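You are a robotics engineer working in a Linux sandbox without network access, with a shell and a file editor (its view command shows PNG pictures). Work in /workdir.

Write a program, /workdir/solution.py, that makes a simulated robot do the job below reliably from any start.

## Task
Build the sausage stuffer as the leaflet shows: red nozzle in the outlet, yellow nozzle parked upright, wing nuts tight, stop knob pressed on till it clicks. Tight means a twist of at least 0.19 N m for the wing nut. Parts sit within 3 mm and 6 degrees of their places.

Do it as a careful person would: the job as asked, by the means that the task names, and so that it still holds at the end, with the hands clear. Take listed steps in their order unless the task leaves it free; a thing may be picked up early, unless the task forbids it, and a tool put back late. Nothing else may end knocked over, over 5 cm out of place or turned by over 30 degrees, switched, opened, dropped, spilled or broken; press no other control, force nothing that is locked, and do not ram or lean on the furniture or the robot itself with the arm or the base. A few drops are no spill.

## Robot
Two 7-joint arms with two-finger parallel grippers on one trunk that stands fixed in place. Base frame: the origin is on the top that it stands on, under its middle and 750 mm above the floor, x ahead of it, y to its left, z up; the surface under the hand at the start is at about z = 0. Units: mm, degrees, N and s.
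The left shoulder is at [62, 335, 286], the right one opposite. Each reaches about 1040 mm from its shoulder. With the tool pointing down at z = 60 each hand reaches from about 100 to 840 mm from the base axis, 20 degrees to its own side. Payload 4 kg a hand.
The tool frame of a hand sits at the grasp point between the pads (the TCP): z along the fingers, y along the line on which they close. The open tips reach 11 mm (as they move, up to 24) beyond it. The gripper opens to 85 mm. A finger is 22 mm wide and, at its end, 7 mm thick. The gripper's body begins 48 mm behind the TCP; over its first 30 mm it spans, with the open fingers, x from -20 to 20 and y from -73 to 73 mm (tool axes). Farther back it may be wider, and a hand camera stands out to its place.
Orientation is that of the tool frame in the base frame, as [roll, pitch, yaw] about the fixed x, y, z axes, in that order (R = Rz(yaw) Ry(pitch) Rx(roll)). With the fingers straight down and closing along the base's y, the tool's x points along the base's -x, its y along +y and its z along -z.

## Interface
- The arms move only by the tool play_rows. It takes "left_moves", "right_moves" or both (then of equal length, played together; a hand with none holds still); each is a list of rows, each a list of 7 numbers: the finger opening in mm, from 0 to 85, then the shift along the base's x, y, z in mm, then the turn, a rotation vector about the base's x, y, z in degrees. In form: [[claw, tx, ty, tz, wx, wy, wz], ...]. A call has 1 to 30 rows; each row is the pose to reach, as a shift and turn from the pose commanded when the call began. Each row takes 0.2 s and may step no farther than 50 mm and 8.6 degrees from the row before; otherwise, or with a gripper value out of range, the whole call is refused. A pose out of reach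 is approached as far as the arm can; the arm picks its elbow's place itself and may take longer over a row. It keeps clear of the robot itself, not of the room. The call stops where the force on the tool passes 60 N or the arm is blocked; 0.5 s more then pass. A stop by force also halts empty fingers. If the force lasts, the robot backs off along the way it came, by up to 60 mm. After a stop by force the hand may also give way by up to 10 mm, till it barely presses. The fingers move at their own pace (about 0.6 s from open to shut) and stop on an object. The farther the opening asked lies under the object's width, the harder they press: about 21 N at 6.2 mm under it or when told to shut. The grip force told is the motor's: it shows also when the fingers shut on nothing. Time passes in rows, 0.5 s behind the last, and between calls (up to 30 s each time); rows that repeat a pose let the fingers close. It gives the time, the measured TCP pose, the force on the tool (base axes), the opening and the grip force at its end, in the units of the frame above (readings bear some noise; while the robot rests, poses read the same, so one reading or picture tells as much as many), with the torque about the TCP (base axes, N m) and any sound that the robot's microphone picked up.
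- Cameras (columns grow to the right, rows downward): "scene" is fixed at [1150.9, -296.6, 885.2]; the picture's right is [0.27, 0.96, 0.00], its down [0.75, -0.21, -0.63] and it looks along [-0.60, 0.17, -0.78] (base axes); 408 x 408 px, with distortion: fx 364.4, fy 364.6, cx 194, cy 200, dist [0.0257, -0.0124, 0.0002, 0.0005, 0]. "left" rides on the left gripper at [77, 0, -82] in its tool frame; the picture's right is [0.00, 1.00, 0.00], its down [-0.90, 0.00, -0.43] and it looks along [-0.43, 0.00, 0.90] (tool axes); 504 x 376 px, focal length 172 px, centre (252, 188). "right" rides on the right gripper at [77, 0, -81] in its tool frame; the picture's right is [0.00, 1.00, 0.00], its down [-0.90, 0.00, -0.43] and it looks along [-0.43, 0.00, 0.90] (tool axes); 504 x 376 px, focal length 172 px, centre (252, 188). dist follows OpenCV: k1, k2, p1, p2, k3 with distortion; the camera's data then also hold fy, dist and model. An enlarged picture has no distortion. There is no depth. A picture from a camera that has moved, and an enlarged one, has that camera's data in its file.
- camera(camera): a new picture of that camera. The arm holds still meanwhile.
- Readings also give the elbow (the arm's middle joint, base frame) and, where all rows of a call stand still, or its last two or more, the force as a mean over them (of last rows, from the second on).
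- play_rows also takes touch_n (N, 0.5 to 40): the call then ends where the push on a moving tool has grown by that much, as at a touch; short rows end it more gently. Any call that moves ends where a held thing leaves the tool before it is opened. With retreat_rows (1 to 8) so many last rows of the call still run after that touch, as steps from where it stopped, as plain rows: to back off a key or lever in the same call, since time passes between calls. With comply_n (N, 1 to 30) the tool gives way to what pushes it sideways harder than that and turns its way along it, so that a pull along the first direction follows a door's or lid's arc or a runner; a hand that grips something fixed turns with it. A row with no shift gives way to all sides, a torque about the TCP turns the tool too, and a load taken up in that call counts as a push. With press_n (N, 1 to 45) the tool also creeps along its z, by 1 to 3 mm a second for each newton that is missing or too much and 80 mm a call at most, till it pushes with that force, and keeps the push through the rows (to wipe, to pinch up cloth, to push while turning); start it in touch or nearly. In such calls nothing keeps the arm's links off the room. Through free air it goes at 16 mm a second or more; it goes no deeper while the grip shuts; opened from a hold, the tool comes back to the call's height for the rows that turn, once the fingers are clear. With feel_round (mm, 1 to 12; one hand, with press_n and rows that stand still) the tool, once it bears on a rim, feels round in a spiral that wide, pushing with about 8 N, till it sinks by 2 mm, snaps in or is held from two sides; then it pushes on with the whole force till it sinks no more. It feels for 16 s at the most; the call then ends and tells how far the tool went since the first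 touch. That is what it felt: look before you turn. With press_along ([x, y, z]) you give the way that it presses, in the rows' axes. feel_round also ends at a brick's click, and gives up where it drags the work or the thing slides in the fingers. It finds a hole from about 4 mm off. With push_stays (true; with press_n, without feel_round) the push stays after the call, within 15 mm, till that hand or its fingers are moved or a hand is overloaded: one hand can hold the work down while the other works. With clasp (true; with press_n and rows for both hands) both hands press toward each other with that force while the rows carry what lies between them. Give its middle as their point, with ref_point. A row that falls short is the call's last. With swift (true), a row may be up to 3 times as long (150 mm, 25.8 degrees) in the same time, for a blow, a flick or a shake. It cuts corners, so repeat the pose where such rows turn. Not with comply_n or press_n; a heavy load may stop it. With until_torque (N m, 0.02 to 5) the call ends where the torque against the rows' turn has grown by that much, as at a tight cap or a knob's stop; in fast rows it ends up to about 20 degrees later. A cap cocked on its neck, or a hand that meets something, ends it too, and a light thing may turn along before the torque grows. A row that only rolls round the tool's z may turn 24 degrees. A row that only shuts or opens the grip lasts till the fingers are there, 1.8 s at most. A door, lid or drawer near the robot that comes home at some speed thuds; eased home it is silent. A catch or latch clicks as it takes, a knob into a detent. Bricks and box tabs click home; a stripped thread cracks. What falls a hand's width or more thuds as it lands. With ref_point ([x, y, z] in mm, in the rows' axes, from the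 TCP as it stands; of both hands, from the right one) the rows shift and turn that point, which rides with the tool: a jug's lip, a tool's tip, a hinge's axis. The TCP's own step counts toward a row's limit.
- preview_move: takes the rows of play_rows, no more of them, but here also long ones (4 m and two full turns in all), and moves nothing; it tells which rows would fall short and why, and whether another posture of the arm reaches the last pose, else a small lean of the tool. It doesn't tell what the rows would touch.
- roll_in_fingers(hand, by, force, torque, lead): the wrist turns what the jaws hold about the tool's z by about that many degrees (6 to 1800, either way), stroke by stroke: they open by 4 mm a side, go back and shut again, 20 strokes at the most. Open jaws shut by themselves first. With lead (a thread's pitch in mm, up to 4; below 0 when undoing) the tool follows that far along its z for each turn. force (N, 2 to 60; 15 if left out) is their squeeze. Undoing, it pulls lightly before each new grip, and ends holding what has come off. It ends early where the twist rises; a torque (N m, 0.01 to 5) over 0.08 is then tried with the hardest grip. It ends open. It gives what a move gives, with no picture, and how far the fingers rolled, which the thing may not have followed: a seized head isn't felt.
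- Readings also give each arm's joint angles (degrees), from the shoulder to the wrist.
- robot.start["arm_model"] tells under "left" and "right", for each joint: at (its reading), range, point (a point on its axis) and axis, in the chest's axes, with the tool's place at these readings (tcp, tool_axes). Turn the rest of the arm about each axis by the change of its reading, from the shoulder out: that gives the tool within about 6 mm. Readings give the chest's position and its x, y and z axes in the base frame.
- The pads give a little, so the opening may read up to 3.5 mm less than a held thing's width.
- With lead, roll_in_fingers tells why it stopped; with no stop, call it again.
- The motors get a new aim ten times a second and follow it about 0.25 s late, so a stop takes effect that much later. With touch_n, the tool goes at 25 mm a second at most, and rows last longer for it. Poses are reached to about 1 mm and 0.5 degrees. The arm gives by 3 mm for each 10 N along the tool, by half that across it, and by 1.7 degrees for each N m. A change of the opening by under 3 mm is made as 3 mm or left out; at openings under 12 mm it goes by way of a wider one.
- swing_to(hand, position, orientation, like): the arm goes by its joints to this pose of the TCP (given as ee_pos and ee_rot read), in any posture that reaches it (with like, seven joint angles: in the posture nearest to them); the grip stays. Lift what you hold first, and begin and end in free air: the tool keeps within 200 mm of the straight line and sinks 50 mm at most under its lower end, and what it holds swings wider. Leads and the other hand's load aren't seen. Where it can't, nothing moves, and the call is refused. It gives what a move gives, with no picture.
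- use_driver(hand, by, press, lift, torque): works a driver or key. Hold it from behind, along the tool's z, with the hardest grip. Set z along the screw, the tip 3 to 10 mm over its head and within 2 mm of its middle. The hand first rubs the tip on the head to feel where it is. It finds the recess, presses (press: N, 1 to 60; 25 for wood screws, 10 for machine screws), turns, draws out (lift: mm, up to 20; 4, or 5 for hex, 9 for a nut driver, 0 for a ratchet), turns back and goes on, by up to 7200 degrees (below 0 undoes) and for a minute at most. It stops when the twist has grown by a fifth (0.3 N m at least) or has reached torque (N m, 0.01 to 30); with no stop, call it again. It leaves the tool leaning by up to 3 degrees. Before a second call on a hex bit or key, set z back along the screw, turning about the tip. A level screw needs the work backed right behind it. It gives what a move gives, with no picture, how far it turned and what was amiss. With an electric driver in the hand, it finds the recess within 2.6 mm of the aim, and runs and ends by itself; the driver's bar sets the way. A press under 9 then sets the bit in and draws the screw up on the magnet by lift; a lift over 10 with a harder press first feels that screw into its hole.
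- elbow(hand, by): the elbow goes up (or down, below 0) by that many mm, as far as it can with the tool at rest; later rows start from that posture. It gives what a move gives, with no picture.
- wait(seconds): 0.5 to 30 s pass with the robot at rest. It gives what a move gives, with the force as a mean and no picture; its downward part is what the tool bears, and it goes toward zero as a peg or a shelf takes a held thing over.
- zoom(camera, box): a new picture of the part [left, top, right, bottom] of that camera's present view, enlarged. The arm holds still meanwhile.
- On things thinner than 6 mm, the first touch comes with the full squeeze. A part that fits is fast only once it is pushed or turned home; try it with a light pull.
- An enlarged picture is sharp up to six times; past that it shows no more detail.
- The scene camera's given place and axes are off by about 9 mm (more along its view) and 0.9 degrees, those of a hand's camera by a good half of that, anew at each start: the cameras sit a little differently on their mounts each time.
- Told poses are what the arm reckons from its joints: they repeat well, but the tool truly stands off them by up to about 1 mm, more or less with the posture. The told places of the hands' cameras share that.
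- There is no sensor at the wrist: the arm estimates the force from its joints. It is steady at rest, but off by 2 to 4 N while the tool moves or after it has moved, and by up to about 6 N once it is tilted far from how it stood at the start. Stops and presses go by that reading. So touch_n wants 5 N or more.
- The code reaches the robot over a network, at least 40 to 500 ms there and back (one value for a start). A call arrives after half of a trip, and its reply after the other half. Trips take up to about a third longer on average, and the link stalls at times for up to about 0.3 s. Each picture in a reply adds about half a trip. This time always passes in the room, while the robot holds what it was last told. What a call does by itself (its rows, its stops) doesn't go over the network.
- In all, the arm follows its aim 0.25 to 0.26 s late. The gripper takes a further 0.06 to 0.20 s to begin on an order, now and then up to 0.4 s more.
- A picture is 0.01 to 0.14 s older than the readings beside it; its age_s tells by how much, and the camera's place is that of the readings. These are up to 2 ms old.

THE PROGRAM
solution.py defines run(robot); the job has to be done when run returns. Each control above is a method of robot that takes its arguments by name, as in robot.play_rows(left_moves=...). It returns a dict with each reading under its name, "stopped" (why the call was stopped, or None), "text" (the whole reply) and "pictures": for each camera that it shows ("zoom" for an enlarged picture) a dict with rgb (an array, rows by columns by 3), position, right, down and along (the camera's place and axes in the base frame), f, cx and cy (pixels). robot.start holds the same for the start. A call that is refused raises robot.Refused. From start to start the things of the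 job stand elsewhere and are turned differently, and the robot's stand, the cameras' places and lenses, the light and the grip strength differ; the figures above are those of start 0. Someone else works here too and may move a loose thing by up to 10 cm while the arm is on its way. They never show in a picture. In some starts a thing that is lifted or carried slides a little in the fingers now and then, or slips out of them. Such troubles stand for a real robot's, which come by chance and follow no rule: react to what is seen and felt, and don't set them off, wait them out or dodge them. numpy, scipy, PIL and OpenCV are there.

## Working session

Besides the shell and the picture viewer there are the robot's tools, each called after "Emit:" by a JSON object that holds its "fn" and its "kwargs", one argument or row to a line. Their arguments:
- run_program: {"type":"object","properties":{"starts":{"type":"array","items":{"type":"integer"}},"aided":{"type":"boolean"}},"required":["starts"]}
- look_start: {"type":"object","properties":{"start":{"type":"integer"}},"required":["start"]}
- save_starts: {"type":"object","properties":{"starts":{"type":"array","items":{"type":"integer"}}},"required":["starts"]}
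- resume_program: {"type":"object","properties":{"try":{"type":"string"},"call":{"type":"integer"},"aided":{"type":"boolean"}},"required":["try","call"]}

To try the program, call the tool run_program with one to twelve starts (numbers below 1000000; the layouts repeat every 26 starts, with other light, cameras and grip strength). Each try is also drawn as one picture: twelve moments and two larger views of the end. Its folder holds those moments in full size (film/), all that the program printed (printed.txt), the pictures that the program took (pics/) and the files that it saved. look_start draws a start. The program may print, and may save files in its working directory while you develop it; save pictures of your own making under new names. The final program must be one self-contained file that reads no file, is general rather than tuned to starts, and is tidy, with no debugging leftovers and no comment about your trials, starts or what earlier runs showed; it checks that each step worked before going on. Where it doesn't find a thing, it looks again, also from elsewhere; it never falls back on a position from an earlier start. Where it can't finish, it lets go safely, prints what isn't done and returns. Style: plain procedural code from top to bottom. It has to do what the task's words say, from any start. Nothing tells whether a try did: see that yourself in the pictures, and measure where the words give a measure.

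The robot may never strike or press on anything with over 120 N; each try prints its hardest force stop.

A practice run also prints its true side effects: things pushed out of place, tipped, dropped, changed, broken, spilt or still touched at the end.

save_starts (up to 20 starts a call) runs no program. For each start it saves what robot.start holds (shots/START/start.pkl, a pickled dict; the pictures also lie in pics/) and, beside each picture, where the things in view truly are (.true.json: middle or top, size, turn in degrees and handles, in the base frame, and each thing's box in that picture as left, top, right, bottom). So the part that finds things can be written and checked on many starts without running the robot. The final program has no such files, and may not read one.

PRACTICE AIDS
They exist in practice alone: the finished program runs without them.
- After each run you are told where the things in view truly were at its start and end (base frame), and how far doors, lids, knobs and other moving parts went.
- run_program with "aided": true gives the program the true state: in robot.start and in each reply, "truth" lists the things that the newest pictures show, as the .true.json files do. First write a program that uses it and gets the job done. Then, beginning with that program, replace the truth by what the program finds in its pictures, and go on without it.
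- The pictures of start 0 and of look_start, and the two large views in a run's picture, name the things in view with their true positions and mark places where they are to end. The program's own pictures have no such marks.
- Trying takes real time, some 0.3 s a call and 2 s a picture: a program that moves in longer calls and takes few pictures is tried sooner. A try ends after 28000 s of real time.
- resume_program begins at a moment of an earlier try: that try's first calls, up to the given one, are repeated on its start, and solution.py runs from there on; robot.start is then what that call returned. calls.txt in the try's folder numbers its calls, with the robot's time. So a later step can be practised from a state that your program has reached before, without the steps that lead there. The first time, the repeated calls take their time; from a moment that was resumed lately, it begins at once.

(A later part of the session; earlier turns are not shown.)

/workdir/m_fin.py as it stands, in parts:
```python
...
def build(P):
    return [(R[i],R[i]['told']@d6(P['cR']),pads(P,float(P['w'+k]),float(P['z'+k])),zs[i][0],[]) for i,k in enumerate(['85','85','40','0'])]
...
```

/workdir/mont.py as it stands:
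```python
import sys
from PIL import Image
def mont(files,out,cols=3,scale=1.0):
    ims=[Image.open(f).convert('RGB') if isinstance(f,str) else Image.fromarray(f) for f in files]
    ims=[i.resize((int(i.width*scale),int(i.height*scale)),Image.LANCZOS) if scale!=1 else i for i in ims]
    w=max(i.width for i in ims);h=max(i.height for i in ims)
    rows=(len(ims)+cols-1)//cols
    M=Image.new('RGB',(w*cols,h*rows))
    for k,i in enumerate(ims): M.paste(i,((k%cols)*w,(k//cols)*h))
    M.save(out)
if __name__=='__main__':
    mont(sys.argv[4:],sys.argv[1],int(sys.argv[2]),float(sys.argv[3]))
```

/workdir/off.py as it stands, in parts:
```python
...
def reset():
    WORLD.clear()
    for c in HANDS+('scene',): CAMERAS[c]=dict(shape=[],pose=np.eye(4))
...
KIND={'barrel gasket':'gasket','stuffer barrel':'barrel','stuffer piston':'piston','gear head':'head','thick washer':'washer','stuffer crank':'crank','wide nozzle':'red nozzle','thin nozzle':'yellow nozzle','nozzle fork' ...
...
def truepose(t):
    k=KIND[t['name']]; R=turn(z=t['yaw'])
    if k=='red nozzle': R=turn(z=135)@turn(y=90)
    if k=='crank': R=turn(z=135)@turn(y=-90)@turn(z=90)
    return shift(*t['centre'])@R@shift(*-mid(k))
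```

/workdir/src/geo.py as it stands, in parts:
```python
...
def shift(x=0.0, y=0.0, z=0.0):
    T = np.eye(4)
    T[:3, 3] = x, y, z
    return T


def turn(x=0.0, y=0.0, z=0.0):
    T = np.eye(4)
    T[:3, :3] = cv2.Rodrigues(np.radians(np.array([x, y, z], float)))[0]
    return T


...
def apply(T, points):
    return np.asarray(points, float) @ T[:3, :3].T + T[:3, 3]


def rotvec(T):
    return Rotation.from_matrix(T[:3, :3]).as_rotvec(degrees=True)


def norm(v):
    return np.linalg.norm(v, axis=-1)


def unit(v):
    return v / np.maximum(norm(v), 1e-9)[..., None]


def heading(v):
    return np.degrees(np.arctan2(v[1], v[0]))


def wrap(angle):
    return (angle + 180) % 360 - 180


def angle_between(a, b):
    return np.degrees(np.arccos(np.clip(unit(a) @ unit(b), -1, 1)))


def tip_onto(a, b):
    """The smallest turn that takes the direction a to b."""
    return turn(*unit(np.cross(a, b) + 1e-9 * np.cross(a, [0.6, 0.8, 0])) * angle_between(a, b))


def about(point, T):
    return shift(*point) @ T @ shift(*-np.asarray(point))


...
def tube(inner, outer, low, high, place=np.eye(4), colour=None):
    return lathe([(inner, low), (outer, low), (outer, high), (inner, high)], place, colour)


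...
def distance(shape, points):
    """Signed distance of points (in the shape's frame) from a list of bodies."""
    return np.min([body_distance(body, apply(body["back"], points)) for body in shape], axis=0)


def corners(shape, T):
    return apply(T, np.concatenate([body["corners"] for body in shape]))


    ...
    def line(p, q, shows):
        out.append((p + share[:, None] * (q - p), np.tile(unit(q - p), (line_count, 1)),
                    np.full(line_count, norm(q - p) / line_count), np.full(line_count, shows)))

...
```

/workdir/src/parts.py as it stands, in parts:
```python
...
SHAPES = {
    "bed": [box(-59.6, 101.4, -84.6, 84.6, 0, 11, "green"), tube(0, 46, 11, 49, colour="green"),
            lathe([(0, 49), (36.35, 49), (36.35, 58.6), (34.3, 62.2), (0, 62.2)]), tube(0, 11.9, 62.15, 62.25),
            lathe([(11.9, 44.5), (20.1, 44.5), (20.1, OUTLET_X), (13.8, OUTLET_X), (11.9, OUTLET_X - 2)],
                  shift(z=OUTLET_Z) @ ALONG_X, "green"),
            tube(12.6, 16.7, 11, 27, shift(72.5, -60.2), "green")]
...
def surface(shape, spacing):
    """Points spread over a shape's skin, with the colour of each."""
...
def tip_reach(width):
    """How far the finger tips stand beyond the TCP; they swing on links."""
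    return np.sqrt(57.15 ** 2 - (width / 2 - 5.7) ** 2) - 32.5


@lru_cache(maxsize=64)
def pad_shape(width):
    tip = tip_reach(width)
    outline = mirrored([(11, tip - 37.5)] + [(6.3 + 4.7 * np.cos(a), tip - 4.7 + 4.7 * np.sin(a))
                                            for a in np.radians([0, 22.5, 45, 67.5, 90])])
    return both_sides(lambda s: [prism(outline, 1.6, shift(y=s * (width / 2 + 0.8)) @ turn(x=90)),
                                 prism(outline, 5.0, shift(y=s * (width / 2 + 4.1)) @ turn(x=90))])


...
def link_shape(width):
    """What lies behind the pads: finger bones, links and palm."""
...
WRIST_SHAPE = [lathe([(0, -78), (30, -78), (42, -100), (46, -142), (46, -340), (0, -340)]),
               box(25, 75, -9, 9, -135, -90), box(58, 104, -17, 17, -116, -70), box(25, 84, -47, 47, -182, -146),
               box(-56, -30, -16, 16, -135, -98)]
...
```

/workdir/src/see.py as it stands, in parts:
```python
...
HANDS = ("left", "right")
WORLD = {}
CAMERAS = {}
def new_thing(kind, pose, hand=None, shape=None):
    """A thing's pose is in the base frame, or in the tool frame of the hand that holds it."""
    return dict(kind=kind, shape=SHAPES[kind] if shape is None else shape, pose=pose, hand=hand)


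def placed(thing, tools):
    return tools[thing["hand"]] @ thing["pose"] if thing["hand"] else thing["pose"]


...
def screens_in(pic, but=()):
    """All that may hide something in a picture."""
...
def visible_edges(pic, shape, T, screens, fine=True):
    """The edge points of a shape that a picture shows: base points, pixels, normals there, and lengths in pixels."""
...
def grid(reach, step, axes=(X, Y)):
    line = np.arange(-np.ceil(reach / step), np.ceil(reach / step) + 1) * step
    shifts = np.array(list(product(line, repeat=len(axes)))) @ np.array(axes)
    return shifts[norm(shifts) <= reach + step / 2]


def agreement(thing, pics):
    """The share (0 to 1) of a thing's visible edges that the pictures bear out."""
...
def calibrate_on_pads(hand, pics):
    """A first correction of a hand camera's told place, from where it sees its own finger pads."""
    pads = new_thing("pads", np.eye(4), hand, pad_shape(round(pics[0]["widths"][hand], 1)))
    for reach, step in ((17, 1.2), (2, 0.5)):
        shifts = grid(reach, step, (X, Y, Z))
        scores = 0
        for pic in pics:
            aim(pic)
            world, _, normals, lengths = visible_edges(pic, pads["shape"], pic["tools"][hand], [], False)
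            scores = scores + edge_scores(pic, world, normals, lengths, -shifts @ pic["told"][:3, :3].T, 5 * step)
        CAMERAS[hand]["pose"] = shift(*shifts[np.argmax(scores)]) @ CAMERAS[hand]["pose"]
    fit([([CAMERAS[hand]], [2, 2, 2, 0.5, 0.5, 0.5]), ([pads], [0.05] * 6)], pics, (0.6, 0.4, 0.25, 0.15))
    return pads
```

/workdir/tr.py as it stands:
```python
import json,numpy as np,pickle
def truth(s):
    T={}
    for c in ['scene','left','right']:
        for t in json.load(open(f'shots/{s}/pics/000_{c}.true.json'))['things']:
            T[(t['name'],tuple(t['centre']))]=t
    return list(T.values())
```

```bash
cd /workdir && python3 - <<'EOF'
s=open('src/parts.py').read()
a=s.index('@lru_cache(maxsize=64)\ndef hand_points')
s=s[:a]+'''@lru_cache(maxsize=128)
def hand_points(width):
    """Points on the hand's skin, each with the room in mm that it should keep round it."""
    skins = [(pad_shape(width), 4.5, 0.2), (link_shape(width), 7, 2.0), (WRIST_SHAPE, 14, 7.0)]
    return np.concatenate([np.insert(surface(shape, spacing)[0], 3, room, axis=1) for shape, spacing, room in skins])


@lru_cache(maxsize=None)
def skin(kind, spacing):
    return surface(SHAPES[kind], spacing)
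'''
s=s.replace('@lru_cache(maxsize=64)','@lru_cache(maxsize=128)')
open('src/parts.py','w').write(s)
s=open('src/see.py').read()
s=s.replace('''    for reach, step in ((17, 1.2), (2, 0.5)):
        shifts = grid(reach, step, (X, Y, Z))
''','''    for reach, step in ((17, 1.2), (2.5, 0.5)):
        shifts = grid(reach, step, (X, Y, 1.5 * Z))
''').replace('''    shifts = np.array(list(product(line, repeat=len(axes)))) @ np.array(axes)
    return shifts[norm(shifts) <= reach + step / 2]''','''    steps = np.array(list(product(line, repeat=len(axes))))
    return steps[norm(steps) <= reach + step / 2] @ np.array(axes)''')
open('src/see.py','w').write(s)
EOF
cat > src/arm.py <<'EOF'


# ---------------------------------------------------------------- talking to the robot

STATE = {"opening": {"left": 85.0, "right": 85.0}, "mount": {}, "active": None}
SHOULDERS = {"left": np.array([62.0, 332, 286]), "right": np.array([62.0, -332, 286])}
UPPER_ARM, FOREARM, HAND_LENGTH = 420.8, 314.3, 309.5
TRUNK = [tube(0, 50, 0, 30), tube(0, 22, 0, 900)] + [tube(0, 52, 0, 420, shift(*at[:2])) for at in SHOULDERS.values()]


class Trouble(Exception):
    """A step went wrong; the text says what was seen or felt."""


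def ask(name, **arguments):
    try:
        reply = getattr(STATE["robot"], name)(**arguments)
    except STATE["robot"].Refused as refusal:
        raise Trouble(f"{name} was refused: {refusal}")
    if "left_ee_pos" in reply:
        STATE["reading"] = reply
    return reply


def tool(hand):
    T = shift(*STATE["reading"][hand + "_ee_pos"])
    T[:3, :3] = Rotation.from_euler("xyz", STATE["reading"][hand + "_ee_rot"], degrees=True).as_matrix()
    return T


def tools():
    return {hand: tool(hand) for hand in HANDS}


def width(hand):
    return STATE["reading"][hand + "_width"]


def force(hand):
    return np.array(STATE["reading"][hand + "_wrist_force"])


def load(hand):
    return next((thing for thing in WORLD.values() if thing["hand"] == hand), None)


def as_picture(camera, shot):
    told = shift(*shot["position"])
    u, _, v = np.linalg.svd(np.column_stack([shot["right"], shot["down"], shot["along"]]))
    told[:3, :3] = u @ v
    return dict(camera=camera, rgb=np.asarray(shot["rgb"]), told=told, pose=told @ CAMERAS[camera]["pose"], f=shot["f"],
                centre=np.array([shot["cx"], shot["cy"]]) - 0.5, tools=tools(),
                widths={hand: width(hand) for hand in HANDS}, blurred={}, edges={}, colours={})


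def look(hand, point, radius):
    """An enlarged picture, by a hand's camera, of what lies within radius of a base point."""
    mount, f, centre, size = STATE["mount"][hand]
    local = apply(inv(tool(hand) @ mount @ CAMERAS[hand]["pose"]), point)
    depth = max(local[2], 30)
    half = np.clip(radius * f / depth * np.hypot(1, norm(local[:2]) / depth), size[1] / 12, size[1] / 2) * size / size[1]
    middle = np.clip(local[:2] / depth * f + centre, half, size - half)
    frame = [int(round(value)) for value in np.r_[middle - half, middle + half]]
    return as_picture(hand, ask("zoom", camera=hand, box=frame)["pictures"]["zoom"])


def play(hand, poses, opening=None, **options):
    """Plays tool poses as rows. Tells whether all of them were played."""
    if opening is not None:
        STATE["opening"][hand] = float(np.clip(opening, 0, 85))
    for first in range(0, len(poses), 30):
        now = tool(hand)
        rows = [[float(value) for value in (STATE["opening"][hand], *(T - now)[:3, 3], *rotvec(T @ inv(now)))]
                for T in poses[first:first + 30]]
        reply = ask("play_rows", **{hand + "_moves": rows}, **options)
        if reply["stopped"] or "out of reach" in reply["text"]:
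            return False
    return True


def set_fingers(hand, opening):
    play(hand, [tool(hand)] * 2, opening)


# ---------------------------------------------------------------- where an arm can go

def pointing_down(camera_side):
    """Tool axes with the fingers straight down and the camera toward the heading camera_side."""
    return turn(z=camera_side) @ turn(x=180)


def arm_joints(hand, T):
    """Elbow and wrist for a tool pose, with the elbow up, and the arm's stretch."""
    wrist = T[:3, 3] - HAND_LENGTH * T[:3, 2]
    way = wrist - SHOULDERS[hand]
    stretch = norm(way)
    along = np.clip((UPPER_ARM ** 2 + stretch ** 2 - FOREARM ** 2) / (2 * stretch), 0, UPPER_ARM)
    up = unit(Z - way * way[2] / stretch ** 2)
    return SHOULDERS[hand] + way / stretch * along + up * np.sqrt(UPPER_ARM ** 2 - along ** 2), wrist, stretch


def strain(hand, T):
    """How near a tool pose takes the arm to its limits: 0 is easy, over 1 is out of reach."""
    elbow, wrist, stretch = arm_joints(hand, T)
    bend = angle_between(wrist - elbow, T[:3, 2])
    hinge = np.cross(wrist - elbow, T[:3, 2])
    roll = abs(heading([-T[:3, 1] @ hinge, T[:3, 0] @ hinge]))
    sideways = abs(heading(wrist - SHOULDERS[hand]))
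    return max(0, (stretch - 660) / 66, (360 - stretch) / 90, (260 - norm((wrist - SHOULDERS[hand])[:2])) / 90,
               (bend - 90) / 22, (30 - bend) / 20, (roll - 110) / 50, (sideways - 90) / 25)


def clearances(hand, poses, opening, skip=(), carried=None):
    """How far the hand, its forearm and what it carries stay from each thing, at these tool poses."""
    points = hand_points(round(opening))
    if carried:
        points = np.vstack([points, np.insert(apply(carried["pose"], skin(carried["kind"], 6)[0]), 3, 0, axis=1)])
    cloud = [np.column_stack([apply(T, points[:, :3]), points[:, 3]]) for T in poses]
    cloud += [np.insert(np.linspace(*arm_joints(hand, T)[:2], 8), 3, 65, axis=1) for T in poses]
    cloud = np.concatenate(cloud)
    places, room = cloud[:, :3], cloud[:, 3]
    reach = room + 25
    found = [(places[:, 2] - room).min(), 25.0]
    low = places[:, 2] - reach < 280
    near = (norm(places[:, :2] - [40, 0]) < 450) & (places[:, 0] - reach < 115)
    if near.any():
        found[1] = (distance(TRUNK, places[near]) - room[near]).min()
    places, room, reach = places[low], room[low], reach[low]
    for thing in WORLD.values():
        if not thing["hand"] and not any(thing is other for other in skip):
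            ends = corners(thing["shape"], thing["pose"])
            near = places[:, 2] - reach < ends[:, 2].max()
            near[near] = (np.abs(places[near, :2] - (ends.max(0) + ends.min(0))[:2] / 2) - reach[near, None]
                          < np.ptp(ends, axis=0)[:2] / 2).all(1)
            if near.any():
                found.append((distance(thing["shape"], apply(inv(thing["pose"]), places[near])) - room[near]).min())
    return np.minimum(found, 25)


# ---------------------------------------------------------------- paths

def straight(A, B):
    """The straight way from one pose to another, as a function of the share gone."""
    spin = rotvec(B @ inv(A))
    return lambda s: shift(*(B - A)[:3, 3] * s) @ about(A[:3, 3], turn(*spin * s)) @ A


def swung(hand, A, B):
    """A way from one pose to another that keeps off the shoulder and doesn't wind the wrist past its stop."""
    def split(T):
        lean = tip_onto(-Z, T[:3, 2])
        side = heading(arm_joints(hand, T)[1] - SHOULDERS[hand])
        return np.r_[T[:3, 3], rotvec(lean), side + wrap(heading((inv(lean) @ T)[:3, 0]) - side)]

    def join(s):
        state = a + (b - a) * s
        outward = (state[:3] - SHOULDERS[hand]) * [1, 1, 0]
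        place = state[:3] + unit(outward) * max(least - norm(outward), 0)
        return shift(*place) @ turn(*state[3:6]) @ pointing_down(state[6])

    a, b = split(A), split(B)
    least = min(300, *(norm((T[:3, 3] - SHOULDERS[hand])[:2]) for T in (A, B)))
    return join


def extent(way):
    """Length in mm and turn in degrees of a way."""
    poses = [way(s) for s in np.linspace(0, 1, 7)]
    steps = [(norm((B - A)[:3, 3]), norm(rotvec(B @ inv(A)))) for A, B in zip(poses, poses[1:])]
    return np.max(steps, axis=0) * 6


def spaced(way, step, spin=7.5):
    count = max(1, int(np.ceil((extent(way) / [step, spin]).max())))
    return [way(k / count) for k in range(1, count + 1)]


def eased(way, step=44):
    """Rows along a way that start and end gently."""
    need = (extent(way) / [step, 7.4]).max()
    if need < 0.005:
        return []
    for count in range(1, 200):
        speeds = np.minimum(np.minimum(np.arange(1, count + 1), np.arange(count, 0, -1)) / 3, 1)
        if speeds.sum() >= need:
            return [way(s) for s in np.cumsum(speeds) / speeds.sum()]


def raised(hand, T, height):
    """The pose over T at least at that height, drawn in toward the shoulder where the arm is short."""
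    T = shift(z=max(height - T[2, 3], 0)) @ T
    inward = unit((SHOULDERS[hand] - arm_joints(hand, T)[1]) * [1, 1, 0])
    pulls = [shift(*inward * k) @ T for k in range(0, 200, 10)]
    return next((pose for pose in pulls if strain(hand, pose) < 0.9), T)


def route(hand, goal):
    """The lowest clear way to a tool pose: up, across and down."""
    start, carried, opening = tool(hand), load(hand), width(hand)

    def clear(poses):
        return clearances(hand, poses, opening, carried=carried).min()

    need_up, need_down = (min(clear([T]) - 1.5, 6) for T in (start, goal))
    best = (-1e9, None)
    low = min(start[2, 3], goal[2, 3])
    for height in np.arange(low, 520, 25):
        A = raised(hand, start, height) if height > start[2, 3] else start
        B = raised(hand, goal, height) if height > goal[2, 3] else goal
        ways = straight(start, A), swung(hand, A, B), straight(B, goal)
        up, across, down = (spaced(way, 18, 10) for way in ways)
        if max(strain(hand, T) for T in up + across + down) > max(1.05, strain(hand, start)):
            continue
        need = 20 if norm((B - A)[:3, 3]) > 40 or extent(ways[1])[1] > 20 else min(need_up, need_down)
        spare = clear(across[::4]) - need
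        if spare > -19:
            spare = min(clear(across) - need, 3 * (clear(up) - need_up), 3 * (clear(down) - need_down))
        if spare >= 0:
            return ways
        if spare > best[0]:
            best = spare, ways
    if best[0] < -14:
        raise Trouble(f"the {hand} hand has no clear way")
    return best[1]


def park(hand):
    side = 1 if hand == "left" else -1
    STATE["active"] = hand
    travel(hand, shift(320, 450 * side, 410) @ pointing_down(20 * side))
    STATE["active"] = None


def travel(hand, goal):
    """Takes a hand through free air to a pose; the other hand is parked first."""
    if STATE["active"] not in (None, hand):
        park(STATE["active"])
    STATE["active"] = hand
    for _ in range(3):
        legs = [eased(way, 34 if load(hand) else 44) for way in route(hand, goal)]
        whole = sum(legs, [])
        for rows in [whole] if len(whole) < 30 else legs:
            if rows and not play(hand, rows + rows[-1:]):
                break
        if STATE["reading"]["stopped"]:
            raise Trouble(f"the {hand} hand was stopped on its way: {STATE['reading']['stopped']}")
        if norm((tool(hand) - goal)[:3, 3]) < 4 and norm(rotvec(tool(hand) @ inv(goal))) < 2:
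            return
    raise Trouble(f"the {hand} hand fell short of its aim")


def glide(hand, goal, step=25):
    """A short straight move through free air."""
    return play(hand, eased(straight(tool(hand), goal), step) + [goal])


def creep(hand, goal, step, push):
    """A slow straight move that ends early where the push on the tool grows by push newtons."""
    return play(hand, spaced(straight(tool(hand), goal), step, 3), touch_n=push)
EOF
cat > src/grip.py <<'EOF'


# ---------------------------------------------------------------- choosing grips

ROUND = ("gasket", "barrel", "piston", "washer", "knob", "red nozzle", "yellow nozzle")
SPINS = [turn(z=angle) for angle in range(0, 360, 15)]
HALF_TURNS = [np.eye(4), turn(z=180)]


def grips(point, approach, closing, span, bite, tilts=(0,), spare=14, cost=0.0):
    """Grips that pinch span mm at a point of a part, the tips going bite mm past it, tilted about the closing line."""
    frame = shift(*point)
    frame[:3, :3] = np.column_stack([np.cross(closing, approach), closing, approach])
    return [dict(pose=frame @ turn(y=tilt) @ shift(z=bite - tip_reach(span)) @ flip, span=span,
                 opening=min(span + spare, 85), cost=cost + abs(tilt) / 25)
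            for tilt in tilts for flip in HALF_TURNS]


GRIPS = {
    "gasket": grips((0, 40, 3), -Z, Y, 6, 2.6, (0,), 18),
    "barrel": grips((0, 0, 105), -Z, Y, 80, 10, (0, 15, 30, 45, 60)),
    "piston": grips((0, 0, 170), -Z, Y, 11.8, 13, (0, 15, 30, 45, 60), 22),
    "head": grips((0, 0, 40), -Z, Y, 42, 12, (0, 15, -15, 30, -30)),
    "washer": grips((0, 0, 2), -Z, Y, 23, 1.2),
    "nut": grips((0, 0, 6), -Z, X, 18, 4.5),
    "knob": grips((0, 0, 12), -Z, Y, 26, 4, (0, 15, 30, 45, 60)),
    "crank": grips((0, 0, 9), -Y, X, 26, 6),
    "red nozzle": grips((0, 0, 62), -X, Y, 20.4, 7, (0, 15, -15, 30, -30)),
    "fork": grips((0, 0, 60), -Z, Y, 26, 9, (0, 15, -15, 30, -30)),
    "yellow nozzle": grips((0, 0, 102), -Z, Y, 13, 12, (0, 15, 30, 45, 60), 20),
}


def symmetries(kind):
    return SPINS if kind in ROUND else HALF_TURNS if kind in ("nut", "fork") else [np.eye(4)]


def middle(thing):
    ends = corners(thing["shape"], np.eye(4))
    return apply(placed(thing, tools()), (ends.min(0) + ends.max(0)) / 2)


def size(thing):
    return norm(np.ptp(corners(thing["shape"], np.eye(4)), axis=0)) / 2


def spun_like(T, side):
    """The pose T, spun about its own z till its x comes as near as it can to the direction side."""
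    return T @ turn(z=heading(side @ T[:3, :2]))


def pose_cost(hand, poses, opening, skip=()):
    """How unwelcome a set of tool poses is: for strain, lean and things nearby. None where they can't be taken."""
    worst = max(strain(hand, T) for T in poses)
    lean = angle_between(poses[0][:3, 2], -Z)
    if worst > 1 or lean > 66:
        return None
    room = clearances(hand, poses, opening, skip)
    if room.min() < 0:
        return None
    return 2 * worst ** 2 + (lean / 35) ** 2 + 2 * np.exp(-room / 5).sum()


def best_of(options):
    return min((option for option in options if option[0] is not None), key=lambda option: option[0], default=None)


def best_pick(hand, thing, grip):
    """The cost of taking a thing with a grip, and the thing's pose (spun by its symmetry) that it is best taken at."""
    base = spun_like(thing["pose"], Z) if thing["kind"] in ROUND else thing["pose"]
    poses = [base @ spin for spin in symmetries(thing["kind"])]
    return best_of((pose_cost(hand, [T @ grip["pose"], T @ grip["pose"] @ shift(z=-20)], grip["opening"]), T) for T in poses)


def best_put(hand, thing, grip, goals, back):
    """The cost of setting a thing down with a grip, coming from back, and the best of the goals for that."""
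    return best_of((pose_cost(hand, [shift(*back * s) @ T @ grip["pose"] for s in (0, 0.5, 1)], grip["span"] + 8, [thing]), T)
                   for T in goals)


def choose(thing, goals, back, allowed=None):
    """The hand, grip, pick pose and goal with which a thing is best taken to one of the goals; None if there is none."""
    best = None
    for grip, hand in product(sorted(allowed or GRIPS[thing["kind"]], key=lambda g: g["cost"]), HANDS):
        cost = grip["cost"] + (0.3 if STATE["active"] not in (None, hand) else 0)
        if best and cost > best["cost"] - best["floor"]:
            continue
        pick = best_pick(hand, thing, grip)
        put = pick and best_put(hand, thing, grip, goals, back)
        if put and (not best or cost + pick[0] + put[0] < best["cost"]):
            best = dict(cost=cost + pick[0] + put[0], floor=0.5, hand=hand, grip=grip, pick=pick[1], goal=put[1])
    return best
EOF
cat > t.py <<'EOF'
import os; os.environ['SRC']='geo parts see arm grip'
from off import *
from tr import truth
def world(s):
    reset(); n={}
    for t in truth(s):
        k=KIND[t['name']]; n[k]=n.get(k,0)+1
        WORLD[k+(' %d'%n[k] if k in('nut','washer') else '')]=new_thing(k,truepose(t))
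    B=WORLD['bed']['pose']; B[2,3]=12
    WORLD['board']['pose']=B.copy(); WORLD['holders']=new_thing('holders',B.copy())
    STATE['reading']=pickle.load(open(f'shots/{s}/start.pkl','rb'))
    return B
if __name__=='__main__':
  for s in map(int,sys.argv[1:]):
    B=world(s)
    for name,goal,back in [('gasket',shift(z=63),Z*20),('barrel',shift(z=55),Z*20),('piston',shift(z=62.2),Z*125),('head',shift(z=169),Z*85),('washer 1',shift(0,66,185),Z*25),('washer 2',shift(0,-66,185),Z*25),
       ('nut 1',shift(0,66,189),Z*20),('nut 2',shift(0,-66,189),Z*20),('knob',shift(z=228),Z*25),('crank',shift(-56,0,203)@turn(y=-90)@turn(z=90),-X*40),('red nozzle',shift(60.1,0,35)@turn(y=90),X*35),('fork',shift(92.4,0,11),Z*50),('yellow nozzle',shift(72.5,-60.2,11),Z*25)]:
        th=WORLD[name]; t0=time.time(); G=B@goal
        goals=[G@S for S in (SPINS if th['kind']=='nut' else symmetries(th['kind']))]
        p=choose(th,goals,B[:3,:3]@back)
        if p:
            a=p['pick']@p['grip']['pose']; b=p['goal']@p['grip']['pose']
            print(s,name,'%.1fs'%(time.time()-t0),p['hand'],'cost %.1f'%p['cost'],'lean %d %d'%(angle_between(a[:3,2],-Z),angle_between(b[:3,2],-Z)),'cam %d %d'%(heading(a[:3,0]),heading(b[:3,0])),'strain %.2f %.2f'%(strain(p['hand'],a),strain(p['hand'],b)))
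        else: print(s,name,'NONE')
        th['pose']=G if name!='gasket' else B@shift(z=49)
EOF
python3 t.py 20 0
```

```text
20 gasket 0.6s right cost 4.0 lean 0 0 cam -45 45 strain 0.13 0.00
20 barrel 0.6s right cost 1.3 lean 0 0 cam 48 14 strain 0.00 0.00
20 piston 0.2s right cost 0.3 lean 0 0 cam -30 60 strain 0.00 0.00
20 head 0.1s right cost 0.8 lean 0 0 cam 27 -45 strain 0.00 0.00
20 washer 1 0.8s right cost 2.7 lean 0 0 cam -45 45 strain 0.30 0.00
20 washer 2 0.8s left cost 2.5 lean 0 0 cam -15 45 strain 0.00 0.00
20 nut 1 0.6s right cost 4.2 lean 0 0 cam 126 44 strain 0.00 0.00
20 nut 2 0.5s right cost 5.5 lean 0 0 cam 40 44 strain 0.00 0.00
20 knob 0.9s right cost 1.2 lean 0 0 cam 17 119 strain 0.00 0.00
20 crank NONE
20 red nozzle 1.9s right cost 1.7 lean 0 14 cam 135 135 strain 0.23 0.00
20 fork 0.4s right cost 3.1 lean 14 14 cam 135 135 strain 0.00 0.00
20 yellow nozzle 1.2s right cost 0.8 lean 0 0 cam 1 89 strain 0.00 0.00
0 gasket 0.4s right cost 3.4 lean 0 0 cam -45 45 strain 0.17 0.00
0 barrel 0.6s right cost 1.3 lean 0 0 cam -99 14 strain 0.00 0.00
0 piston 0.3s right cost 2.7 lean 14 14 cam 5 -45 strain 0.85 0.00
0 head 0.0s right cost 0.8 lean 0 0 cam 116 -45 strain 0.00 0.00
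0 washer 1 0.4s right cost 2.5 lean 0 0 cam -45 45 strain 0.00 0.00
0 washer 2 0.8s right cost 2.5 lean 0 0 cam -15 45 strain 0.00 0.00
0 nut 1 NONE
0 nut 2 NONE
0 knob 2.8s right cost 2.4 lean 14 14 cam 63 75 strain 0.00 0.00
0 crank NONE
0 red nozzle 1.3s right cost 1.2 lean 0 0 cam 135 135 strain 0.00 0.00
0 fork 0.5s right cost 2.2 lean 14 14 cam -45 135 strain 0.00 0.00
0 yellow nozzle 1.1s right cost 0.8 lean 0 0 cam -49 89 strain 0.00 0.00
```

```bash
cd /workdir && python3 - <<'EOF'
s=open('src/arm.py').read()
s=s.replace('''    start, carried, opening = tool(hand), load(hand), width(hand)
''','''    start, carried = tool(hand), load(hand)
    opening = width(hand) if carried else STATE["opening"][hand]
''')
open('src/arm.py','w').write(s)
EOF
cat > src/dbg.py <<'EOF'


# ---- development only
import pickle, base64, time, traceback, zlib
LOG = []; DBG = dict(calls=0, n=0, t=time.process_time())
np.set_printoptions(precision=2, suppress=True, linewidth=200)
_ask = ask
def ask(name, **kw):
    DBG['calls'] += 1
    r = _ask(name, **kw)
    LOG.append((name, kw, {k: v for k, v in r.items() if k != 'truth'}))
    if 'truth' in r and r['truth']: DBG['truth'] = r['truth']
    extra = [l for l in r['text'].split('\n') if not any(l.startswith(p) for p in ('clock', 'left_', 'right_', 'chest', 'left joints', 'right joints', 'truth'))]
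    if name not in ('zoom', 'camera') and extra: note(name, ' | '.join(extra)[:400])
    return r
def note(*a):
    line = '[%d %.0fs] ' % (DBG['calls'], STATE['reading']['clock']) + ' '.join(('%.2f' % x) if isinstance(x, float) else str(x) for x in a)
    open('notes.txt', 'a').write(line + '\n')
def p6(T): return np.r_[T[:3, 3], rotvec(T)]
def shot(pic, things, label=''):
    aim(pic)
    im = np.clip(pic['rgb'] * (110 / max(np.median(pic['rgb']), 55)), 0, 255).astype(np.uint8).copy()
    for t in things:
        for p in visible_edges(pic, t['shape'], placed(t, pic['tools']), [] if t['kind'] == 'pads' else screens_in(pic, [t]))[1]:
            cv2.circle(im, tuple((p * 16).astype(int)), 11, (255, 0, 255), -1, cv2.LINE_AA, 4)
    cv2.putText(im, '%d %s' % (DBG['calls'], label), (4, 14), 0, 0.5, (255, 255, 0), 1, cv2.LINE_AA)
    cv2.imwrite('o_%04d_%d.jpg' % (DBG['calls'], DBG['n'] % 10), im[..., ::-1], [1, 88]); DBG['n'] += 1
def checkpoint(label):
    w = {n: {k: v for k, v in t.items() if k != 'shape'} for n, t in WORLD.items()}
    pickle.dump((w, CAMERAS, {k: v for k, v in STATE.items() if k not in ('robot', 'reading')}, DBG['calls']), open('cp_%s.pkl' % label.replace(' ', '_'), 'wb'))
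    note('checkpoint', label, 'cpu %.0f' % (time.process_time() - DBG['t']))
def restore(robot, blob):
    w, cams, st, calls = pickle.loads(zlib.decompress(base64.b64decode(blob)))
    for n, t in w.items(): WORLD[n] = dict(t, shape=SHAPES[t['kind']])
    CAMERAS.update(cams); STATE.update(st); STATE['robot'] = robot; STATE['reading'] = robot.start; DBG['calls'] = calls
    if 'left_ee_pos' not in robot.start: STATE['reading'] = robot.wait(seconds=0.5); DBG['calls'] += 1
def dump(): pickle.dump(LOG, open('log.pkl', 'wb'))
KIND={'barrel gasket':'gasket','stuffer barrel':'barrel','stuffer piston':'piston','gear head':'head','thick washer':'washer','stuffer crank':'crank','wide nozzle':'red nozzle','thin nozzle':'yellow nozzle','nozzle fork':'fork','wing nut':'nut','stop knob':'knob','stuffer bed':'bed','sausage stuffer leaflet':'leaflet','stuffer board':'board'}
def truepose(t):
    k=KIND[t['name']]; R=turn(z=t['yaw']); c=corners(SHAPES[k],np.eye(4))
    if k=='red nozzle': R=turn(z=135)@turn(y=90)
    if k=='crank': R=turn(z=135)@turn(y=-90)@turn(z=90)
    return shift(*t['centre'])@R@shift(*-(c.min(0)+c.max(0))/2)
def seed(things):
    n={}
    for t in things:
        k=KIND[t['name']]; n[k]=n.get(k,0)+1
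        WORLD[k+(' %d'%n[k] if k in('nut','washer') else '')]=new_thing(k,truepose(t))
    B=WORLD['bed']['pose']; B[2,3]=12
    WORLD['board']['pose']=B.copy(); WORLD['holders']=new_thing('holders',B.copy())
EOF
cat > build.py <<'EOF'
# python3 build.py "geo parts ..." [checkpoint.pkl]
import sys,base64,zlib,pickle
s=''.join(open(f'/workdir/src/{f}.py').read() for f in sys.argv[1].split())
blob=None
if len(sys.argv)>2:
    raw=open(sys.argv[2],'rb').read(); blob=base64.b64encode(zlib.compress(raw)).decode(); print('resume call',pickle.loads(raw)[3])
if 'dbg' in sys.argv[1]: s+='\nBLOB=%r\n'%blob
compile(s,'solution.py','exec'); open('/workdir/solution.py','w').write(s)
EOF
cat > src/ex1.py <<'EOF'


def wake(robot):
    STATE["robot"], STATE["reading"] = robot, robot.start
    for camera in HANDS + ("scene",):
        CAMERAS[camera] = dict(shape=[], pose=np.eye(4))
    for hand in HANDS:
        pic = as_picture(hand, robot.start["pictures"][hand])
        STATE["mount"][hand] = inv(tool(hand)) @ pic["told"], pic["f"], pic["centre"], np.array(pic["rgb"].shape[1::-1])

def stack(): return [t for t in WORLD.values() if t.get('mounted')]
def inbed(T): return p6(inv(WORLD['bed']['pose'])@T)

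def calibrate(hand):
    bed=WORLD['bed']; pics=[]
    for yaw,off in ((10,[0,0,330]),(80,[0,0,330])):
        R=pointing_down(yaw)
        travel(hand, shift(*bed['pose'][:3,3]+off)@R@shift(-10,0,0))
        if not pics:
            pics=[look(hand,apply(tool(hand),[0,y,-6]),30) for y in(-46,46)]
            pads=calibrate_on_pads(hand,pics)
        pics.append(look(hand,apply(bed['pose'],[15,0,60]),120))
    fit([([bed],[5,5,1,.1,.1,2]),([CAMERAS[hand]],[1,1,1,.5,.5,.5]),([pads],[.05]*6)],pics,(3,2,1,.5,.25,.15))
    note(hand,'cam',p6(CAMERAS[hand]['pose']),'bed',p6(bed['pose']),agreement(bed,pics[2:]),agreement(pads,pics[:2]))
    shot(pics[-1],[bed])

def refit(hand,thing,sigma,spreads,label):
    pic=look(hand,middle(thing),size(thing)+8); before=thing['pose']
    fit([([thing],sigma)],[pic],spreads)
    note(label,thing['kind'],'moved',(thing['pose']-before)[:3,3],rotvec(thing['pose']@inv(before)),'agr',agreement(thing,[pic]),'bed',inbed(thing['pose'])); shot(pic,[thing],label)

def take(name,goals,back,allowed=None,lift=30):
    thing=WORLD[name]; plan=choose(thing,goals,back,allowed); hand,grip=plan['hand'],plan['grip']
    thing['pose']=plan['pick']; STATE['opening'][hand]=grip['opening']
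    G=lambda: thing['pose']@grip['pose']
    travel(hand,G()@shift(z=-50))
    refit(hand,thing,[3,3,.7,.5,.5,3],(2,1,.5,.3,.2),'hover')
    glide(hand,G()@shift(z=-15)); creep(hand,G(),4,8)
    refit(hand,thing,[1,1,.7,.5,.5,2],(.7,.4,.2,.2),'at')
    glide(hand,G()); note('off',p6(inv(G())@tool(hand)))
    set_fingers(hand,0); note('width',width(hand),STATE['reading'][hand+'_gripper_force'],force(hand))
    thing['pose']=inv(tool(hand))@thing['pose']; thing['hand']=hand
    glide(hand,shift(z=lift)@tool(hand),10); play(hand,[tool(hand)]*2); note('lifted',width(hand),force(hand))
    return hand,plan['goal']

def aimtool(hand,goal):
    thing=load(hand)
    if thing['kind'] in ROUND+('nut',): goal=spun_like(goal,placed(thing,tools())[:3,0])
    return goal@inv(thing['pose'])

def align(hand,local,back,focus,radius,rounds=2):
    thing=load(hand); bed=WORLD['bed']
    travel(hand,shift(*back)@bed['pose']@local@inv(thing['pose']))
    for k in range(rounds):
        pic=look(hand,apply(bed['pose'],focus),radius); a,b=thing['pose'],bed['pose']
        fit([([thing],[2,.5,2,1.5,4,2]),([bed]+stack(),[.7,.7,.7,.1,.1,.15])],[pic],(1.5,.8,.4,.25,.15) if k==0 else (.4,.2,.15))
        note('align',thing['kind'],'inhand',(thing['pose']-a)[:3,3],rotvec(thing['pose']@inv(a)),'bed',p6(inv(b)@bed['pose']),'agr',agreement(thing,[pic]),agreement(bed,[pic]))
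        shot(pic,[thing,bed]+stack(),'align')
        T=shift(*back)@aimtool(hand,bed['pose']@local); glide(hand,T); note('off',p6(inv(T)@tool(hand)))

def push(hand,local,extra,step,n):
    bed=WORLD['bed']; f0=force(hand); thing=load(hand)
    ok=creep(hand,shift(*extra)@aimtool(hand,bed['pose']@local),step,n)
    note('push',ok,'at',inbed(placed(thing,tools()))[:3]-local[:3,3],'df',force(hand)-f0,'w',width(hand))
    return ok

def release(hand,opening,up=50):
    thing=load(hand); thing['pose']=placed(thing,tools()); thing['hand']=None
    set_fingers(hand,opening); glide(hand,tool(hand)@shift(z=-up))
    return thing

def check(hand,thing,local):
    thing['pose']=spun_like(WORLD['bed']['pose']@local,thing['pose'][:3,0]) if thing['kind']!='crank' else thing['pose']
    refit(hand,thing,[1,1,2,1,1,3],(2,1,.5,.3,.2),'check'); thing['mounted']=True

def simple(name,local,back,focus,radius,opening,step=3,n=10,seat=None,**kw):
    B=WORLD['bed']['pose']; back=B[:3,:3]@back
    hand,goal=take(name,[B@local@S for S in symmetries(WORLD[name]['kind'])],back,**kw); local=inv(B)@goal
    align(hand,local,back,focus,radius)
    push(hand,local,-unit(back)*2,step,n)
    check(hand,release(hand,opening),local if seat is None else seat)
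    checkpoint(name)

def run(robot):
    try:
        if BLOB: restore(robot,BLOB)
        else:
            wake(robot); seed(robot.start['truth']); note(list(WORLD))
            park('left')
            ask('swing_to',hand='right',position=[400,-250,400],orientation=[180,0,30],like=[5,10,0,90,0,80,0])
            calibrate('left'); calibrate('right'); checkpoint('cal')
        body()
    except Exception: note(traceback.format_exc())
    dump(); print(open('notes.txt').read()[-300:])

def body():
    simple('gasket',shift(z=63.5),Z*8,[0,0,62],55,24,seat=shift(z=49))
    simple('barrel',shift(z=55),Z*15,[0,0,100],85,85)
    simple('piston',shift(z=62.2),Z*121,[0,0,215],75,35,step=4)
    simple('head',shift(z=169),Z*84,[0,0,240],85,56)
    for k,y in ((1,66),(2,-66)):
        simple('washer %d'%k,shift(0,y,185),Z*22,[0,y,200],28,35,step=2)
EOF
python3 build.py "geo parts see arm grip dbg ex1"
```

```text
(no output)
```

Emit:
{"fn": "run_program", "kwargs": {
  "starts": [20],
  "aided": true
}}

```text
start 20: the program ran to its end; ended at 236 s after 129 calls; force stops 0; side effects: none; picture: runs/010_start20/film.png
truly, at the start (base frame, mm): barrel gasket middle [755.0, -295.0, 23.0], turned 135.0 degrees; stuffer barrel middle [656.0, -227.0, 72.0], turned 168.0 degrees; stuffer piston middle [661.0, -371.0, 104.0], turned 135.0 degrees; gear head middle [166.0, 153.0, 38.0], turned -153.0 degrees; thick washer middle [668.0, -32.0, 22.0], turned 135.0 degrees; thick washer middle [629.0, 7.0, 22.0], turned 135.0 degrees; stuffer crank middle [732.0, -137.0, 25.0], turned 135.0 degrees; wide nozzle middle [338.0, 278.0, 34.0], turned 169.0 degrees; thin nozzle middle [292.0, 64.0, 70.0], turned 17.0 degrees; nozzle fork middle [503.0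, 133.0, 47.0], turned 135.0 degrees; wing nut middle [539.0, 83.0, 23.0], turned 36.0 degrees; wing nut middle [318.0, 122.0, 23.0], turned 131.0 degrees; stop knob middle [506.0, -247.0, 26.0], turned -13.0 degrees; sausage stuffer leaflet middle [438.0, -396.0, 133.0], turned 133.0 degrees; stuffer bed middle [445.0, -49.0, 113.0], turned 135.0 degrees; stuffer board middle [484.0, -25.0, 16.0], turned 135.0 degrees
truly, at the end (base frame, mm): barrel gasket middle [460.0, -64.0, 65.0], turned -135.0 degrees; stuffer barrel middle [459.0, -63.0, 128.0], turned 135.0 degrees; stuffer piston middle [459.0, -63.0, 167.0], turned 120.0 degrees; gear head middle [474.0, -78.0, 208.0], turned 135.0 degrees; thick washer middle [415.0, -117.0, 209.0], turned -130.0 degrees; thick washer middle [507.0, -17.0, 200.0], turned -164.0 degrees; stuffer crank middle [732.0, -137.0, 25.0], turned 135.0 degrees; wide nozzle middle [338.0, 278.0, 34.0], turned -168.0 degrees; thin nozzle middle [292.0, 64.0, 70.0], turned 17.0 degrees; nozzle fork middle [503.0, 133.0, 47.0], turned 135.0 degrees; wing nut middle [540.0, 83.0, 23.0], turned 36.0 degrees; wing nut middle [318.0, 122.0, 23.0], turned 131.0 degrees; stop knob middle [506.0, -247.0, 26.0], turned -13.0 degrees; stuffer bed middle [445.0, -49.0, 113.0], turned 135.0 degrees; stuffer board middle [484.0, -25.0, 16.0], turned 135.0 degrees; sausage stuffer leaflet middle [438.0, -396.0, 133.0], turned 133.0 degrees
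gr 0.70 0.64
[125 229s] off [ 0.48 -0.38  0.87  0.02 -0.14  0.  ]
[126 232s] push True at [-0.26 -0.15  0.14] df [-0.5 -1.   3.9] w 22.10
[129 235s] check washer moved [0.57 0.28 0.89] [-0.19 -0.14 -0.  ] agr 0.74 bed [ -0.2  -66.6  185.89   0.21   0.15  89.79]
[129 235s] checkpoint washer 2 cpu 13
```

```bash
cd /workdir && cat runs/010_start20/notes.txt | cut -c1-220; ls runs/010_start20; tail -3 runs/010_start20/calls.txt | cut -c1-200
```

```text
[0 0s] ['gasket', 'barrel', 'piston', 'head', 'washer 1', 'washer 2', 'crank', 'red nozzle', 'yellow nozzle', 'fork', 'nut 1', 'nut 2', 'knob', 'leaflet', 'bed', 'board', 'holders']
[9 24s] left cam [ 3.65  0.43 -2.24 -0.47 -0.43  0.29] bed [458.95 -63.08  12.56   0.13   0.06 134.88] 0.74 0.72
[16 36s] right cam [ 0.69 -1.69 -0.95 -0.43 -0.11  0.16] bed [460.87 -63.58  13.09  -0.07  -0.01 135.03] 0.75 0.77
[16 36s] checkpoint cal cpu 3
[18 43s] hover gasket moved [ 0.25 -0.02  0.6 ] [-0.05 -0.19 -0.  ] agr 0.91 bed [-371.83  -44.35    7.15   -0.07    0.12   -0.03]
[21 47s] at gasket moved [0.05 0.15 0.2 ] [ 0.02  0.13 -0.  ] agr 0.86 bed [-371.76  -44.49    7.35    0.01    0.01   -0.03]
[22 48s] off [ 0.13 -0.45  0.26 -0.22  0.04 -0.1 ]
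[23 50s] width 7.20 30.80 [-2.1  0.4  0.1]
[25 53s] lifted 7.20 [-1.9  0.3 -2.2]
[29 63s] align gasket inhand [-0.12  0.53 -0.59] [ 0.36  0.31 -0.01] bed [ 0.22  0.47  0.19 -0.09  0.03 -0.08] agr 0.82 0.68
[30 64s] off [ 0.65 -0.22 -0.49 -0.14  0.25  0.  ]
[31 64s] align gasket inhand [-0.11 -0.13  0.11] [ 0.07 -0.09 -0.  ] bed [ 0.08 -0.08  0.1  -0.04  0.   -0.01] agr 0.84 0.70
[32 66s] off [-0.49  0.39 -0.11 -0.07  0.11  0.  ]
[33 67s] push True at [-0.06 -0.45 -1.19] df [-2.   0.1  3.7] w 7.20
[36 71s] check gasket moved [ 0.96 -0.93  0.78] [-0.18 -0.09 -0.01] agr 0.92 bed [-1.34 -0.02 49.78  0.2   0.1  90.26]
[36 71s] checkpoint gasket cpu 4
[38 75s] hover barrel moved [ 0.47  0.08 -1.88] [ 0.47 -0.29  0.03] agr 0.74 bed [-254.08  -23.44   -3.69   -0.45    0.14   93.09]
[41 78s] at barrel moved [-0.5  -0.76  0.24] [-0.35  0.05 -0.02] agr 0.69 bed [-254.26  -22.55   -3.45   -0.07    0.07   93.07]
[42 80s] off [-0.24  0.46 -0.13  0.09 -0.05  0.11]
[43 81s] width 79.50 30.60 [-3.5  1.8 -0.7]
[45 85s] lifted 79.50 [-2.9  0.9 -4.9]
[47 89s] align barrel inhand [ 1.16  0.   -3.69] [ 0.26 -0.38  0.  ] bed [-0.13 -0.34  0.05  0.09 -0.06  0.04] agr 0.74 0.66
[48 91s] off [ 0.1   0.68 -0.11  0.15 -0.1   0.  ]
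[49 91s] align barrel inhand [-0.43  0.09 -0.11] [-0.03 -0.01 -0.  ] bed [ 0.14  0.2   0.22  0.02 -0.03 -0.04] agr 0.72 0.64
[50 93s] off [-0.04 -0.52  0.39 -0.2   0.32  0.  ]
[51 95s] push True at [ 0.56 -0.24  1.2 ] df [1.  0.3 5.7] w 79.50
[54 99s] check barrel moved [-0.07  0.4   0.71] [-0.09 -0.07 -0.  ] agr 0.78 bed [ 0.33 -0.23 55.71  0.08  0.09 59.97]
[54 99s] checkpoint barrel cpu 6
[56 103s] hover piston moved [ 0.48 -0.72  0.11] [-0.1  -0.03 -0.  ] agr 0.83 bed [-360.13   75.43   -1.45    0.12    0.09   15.06]
[59 107s] at piston moved [0.41 0.23 0.21] [ 0.02 -0.08  0.  ] agr 0.81 bed [-360.26   74.97   -1.24    0.05    0.14   15.06]
[60 108s] off [-0.46 -0.12 -0.33  0.21  0.06  0.  ]
[61 110s] width 11.50 30.50 [-0.3  1.9 -0.6]
[63 113s] lifted 11.50 [-1.3  0.2 -5.4]
[65 119s] align piston inhand [ 1.24 -0.72 -1.83] [ 0.14  0.63 -0.  ] bed [-0.41 -0.13  0.06 -0.08  0.03 -0.06] agr 0.78 0.61
[66 121s] off [-0.55  0.32 -0.23  0.19  0.34 -0.  ]
[67 121s] align piston inhand [0.19 0.12 0.21] [-0.05  0.07  0.  ] bed [ 0.1  -0.18 -0.09 -0.03 -0.01  0.03] agr 0.77 0.65
[68 122s] off [ 0.49 -0.35  1.09 -0.19  0.02 -0.  ]
[70 130s] push True at [ 0.84 -0.94  1.11] df [-0.9  0.1  7.5] w 11.50
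[73 134s] check piston moved [-0.47  1.48 -0.15] [-0.12  0.01 -0.  ] agr 0.73 bed [ 1.38 -0.71 62.05  0.09  0.08 -0.12]
[73 134s] checkpoint piston cpu 7
[75 138s] hover head moved [-0.23  0.22  0.51] [ 0.09 -0.07 -0.21] agr 0.63 bed [367.98  74.81  -0.79   0.02  -0.06  71.88]
[78 142s] at head moved [ 0.05 -0.   -0.18] [ 0.04 -0.03  0.  ] agr 0.62 bed [367.94  74.78  -0.97  -0.03  -0.04  71.88]
[79 143s] off [ 0.14 -0.26 -0.6   0.33 -0.05 -0.3 ]
[80 145s] width 41.90 30.70 [-0.8 -1.  -0.2]
[82 148s] lifted 41.90 [-3.6 -0.2 -7.1]
[84 155s] align head inhand [ 0.25  0.27 -0.3 ] [0.   0.04 0.24] bed [ 0.24  0.29 -0.5   0.03  0.04 -0.03] agr 0.68 0.70
[85 157s] off [-0.07  0.16 -1.    0.24 -0.27 -0.07]
[86 157s] align head inhand [-0.2  -0.59  0.32] [-0.05  0.05  0.01] bed [-0.07 -0.39 -0.15  0.03  0.03 -0.02] agr 0.69 0.66
[87 158s] off [-0.13  0.04  1.07 -0.08  0.35 -0.08]
[88 165s] push True at [ 0.27 -0.14  0.43] df [-0.6 -0.6  4.2] w 41.90
[91 168s] check head moved [-0.41 -0.13  0.61] [-0.06 -0.06  0.06] agr 0.61 bed [  0.2    0.38 169.61  -0.     0.09   0.14]
[91 168s] checkpoint head cpu 9
[93 174s] hover washer moved [0.95 0.51 0.45] [0.08 0.11 0.  ] agr 0.78 bed [-124.24 -169.96    6.98    0.13   -0.21    0.13]
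[96 178s] at washer moved [ 0.26 -0.06  0.37] [ 0.03 -0.15 -0.  ] agr 0.73 bed [-124.47 -170.1     7.35    0.     -0.12    0.13]
[97 180s] off [-0.13 -0.28  0.17 -0.2   0.04 -0.  ]
[98 181s] width 4.80 28.00 [-12.4  -6.8   7.3]
[100 184s] lifted 4.00 [-1.5  1.2 -3.5]
[104 193s] align washer inhand [ 0.4  -0.46 -1.71] [ 1.02 -2.24  0.04] bed [-0.18  0.38 -0.43 -0.02 -0.02  0.01] agr -0.04 0.86
[105 195s] off [ 0.48 -0.41 -0.09  0.19 -0.3  -0.07]
[106 195s] align washer inhand [-0.33 -0.24  0.49] [ 0.79 -1.94  0.06] bed [ 0.29  0.04 -0.07  0.01  0.01 -0.01] agr -0.02 0.00
[107 197s] off [ 0.38 -0.1   0.02 -0.01  0.27  0.09]
[108 199s] play_rows stopped in row 9 (right hand): the force on the tool changed by as much as was asked; the commanded pose now lies on the row's line, as far along as the tool got
[108 199s] push False at [ 0.46 -0.01 11.51] df [-1.6 -2.1  2.9] w 4.00
[111 203s] check washer moved [-0.74  0.78 -0.31] [-0.34 -0.16 -0.  ] agr 0.33 bed [  1.07  65.97 184.7    0.38   0.18  90.04]
[111 203s] checkpoint washer 1 cpu 10
[113 210s] hover washer moved [1.06 0.16 0.36] [ 0.05  0.08 -0.  ] agr 0.75 bed [ -69.53 -170.08    7.45    0.09   -0.2    30.12]
[116 213s] at washer moved [0.26 0.08 0.28] [-0.05 -0.15 -0.  ] agr 0.71 bed [ -69.66 -170.32    7.73    0.06   -0.04   30.12]
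[117 215s] off [ 0.57  0.52 -0.11 -0.01  0.14 -0.4 ]
[118 216s] width 22.10 30.70 [-1.7  1.8  0.5]
[120 220s] lifted 22.10 [-2.7 -1.1 -2.6]
[122 225s] align washer inhand [-0.59  0.32  0.43] [-1.37 -0.84 -0.03] bed [ 0.27  0.27  0.45  0.15 -0.09  0.08] agr 0.67 0.62
[123 227s] off [-0.48 -0.05 -0.42  0.12 -0.04 -0.02]
[124 227s] align washer inhand [0.19 0.38 0.08] [-0.1   0.01 -0.  ] bed [-0.33 -0.15 -0.02 -0.01 -0.   -0.01] agr 0.70 0.64
[125 229s] off [ 0.48 -0.38  0.87  0.02 -0.14  0.  ]
[126 232s] push True at [-0.26 -0.15  0.14] df [-0.5 -1.   3.9] w 22.10
[129 235s] check washer moved [0.57 0.28 0.89] [-0.19 -0.14 -0.  ] agr 0.74 bed [ -0.2  -66.6  185.89   0.21   0.15  89.79]
[129 235s] checkpoint washer 2 cpu 13
calls.txt
cp_barrel.pkl
cp_cal.pkl
cp_gasket.pkl
cp_head.pkl
cp_piston.pkl
cp_washer_1.pkl
cp_washer_2.pkl
film
film.png
log.pkl
notes.txt
o_0009_0.jpg
o_0016_1.jpg
o_0018_2.jpg
o_0021_3.jpg
o_0029_4.jpg
o_0031_5.jpg
o_0036_6.jpg
o_0038_7.jpg
o_0041_8.jpg
o_0047_9.jpg
o_0049_0.jpg
o_0054_1.jpg
o_0056_2.jpg
o_0059_3.jpg
o_0065_4.jpg
o_0067_5.jpg
o_0073_6.jpg
o_0075_7.jpg
o_0078_8.jpg
o_0084_9.jpg
o_0086_0.jpg
o_0091_1.jpg
o_0093_2.jpg
o_0096_3.jpg
o_0104_4.jpg
o_0106_5.jpg
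o_0111_6.jpg
o_0113_7.jpg
o_0116_8.jpg
o_0122_9.jpg
o_0124_0.jpg
o_0129_1.jpg
pics
printed.txt
solution.py
127 233.4 s play_rows
128 235.4 s play_rows
129 235.6 s zoom
```

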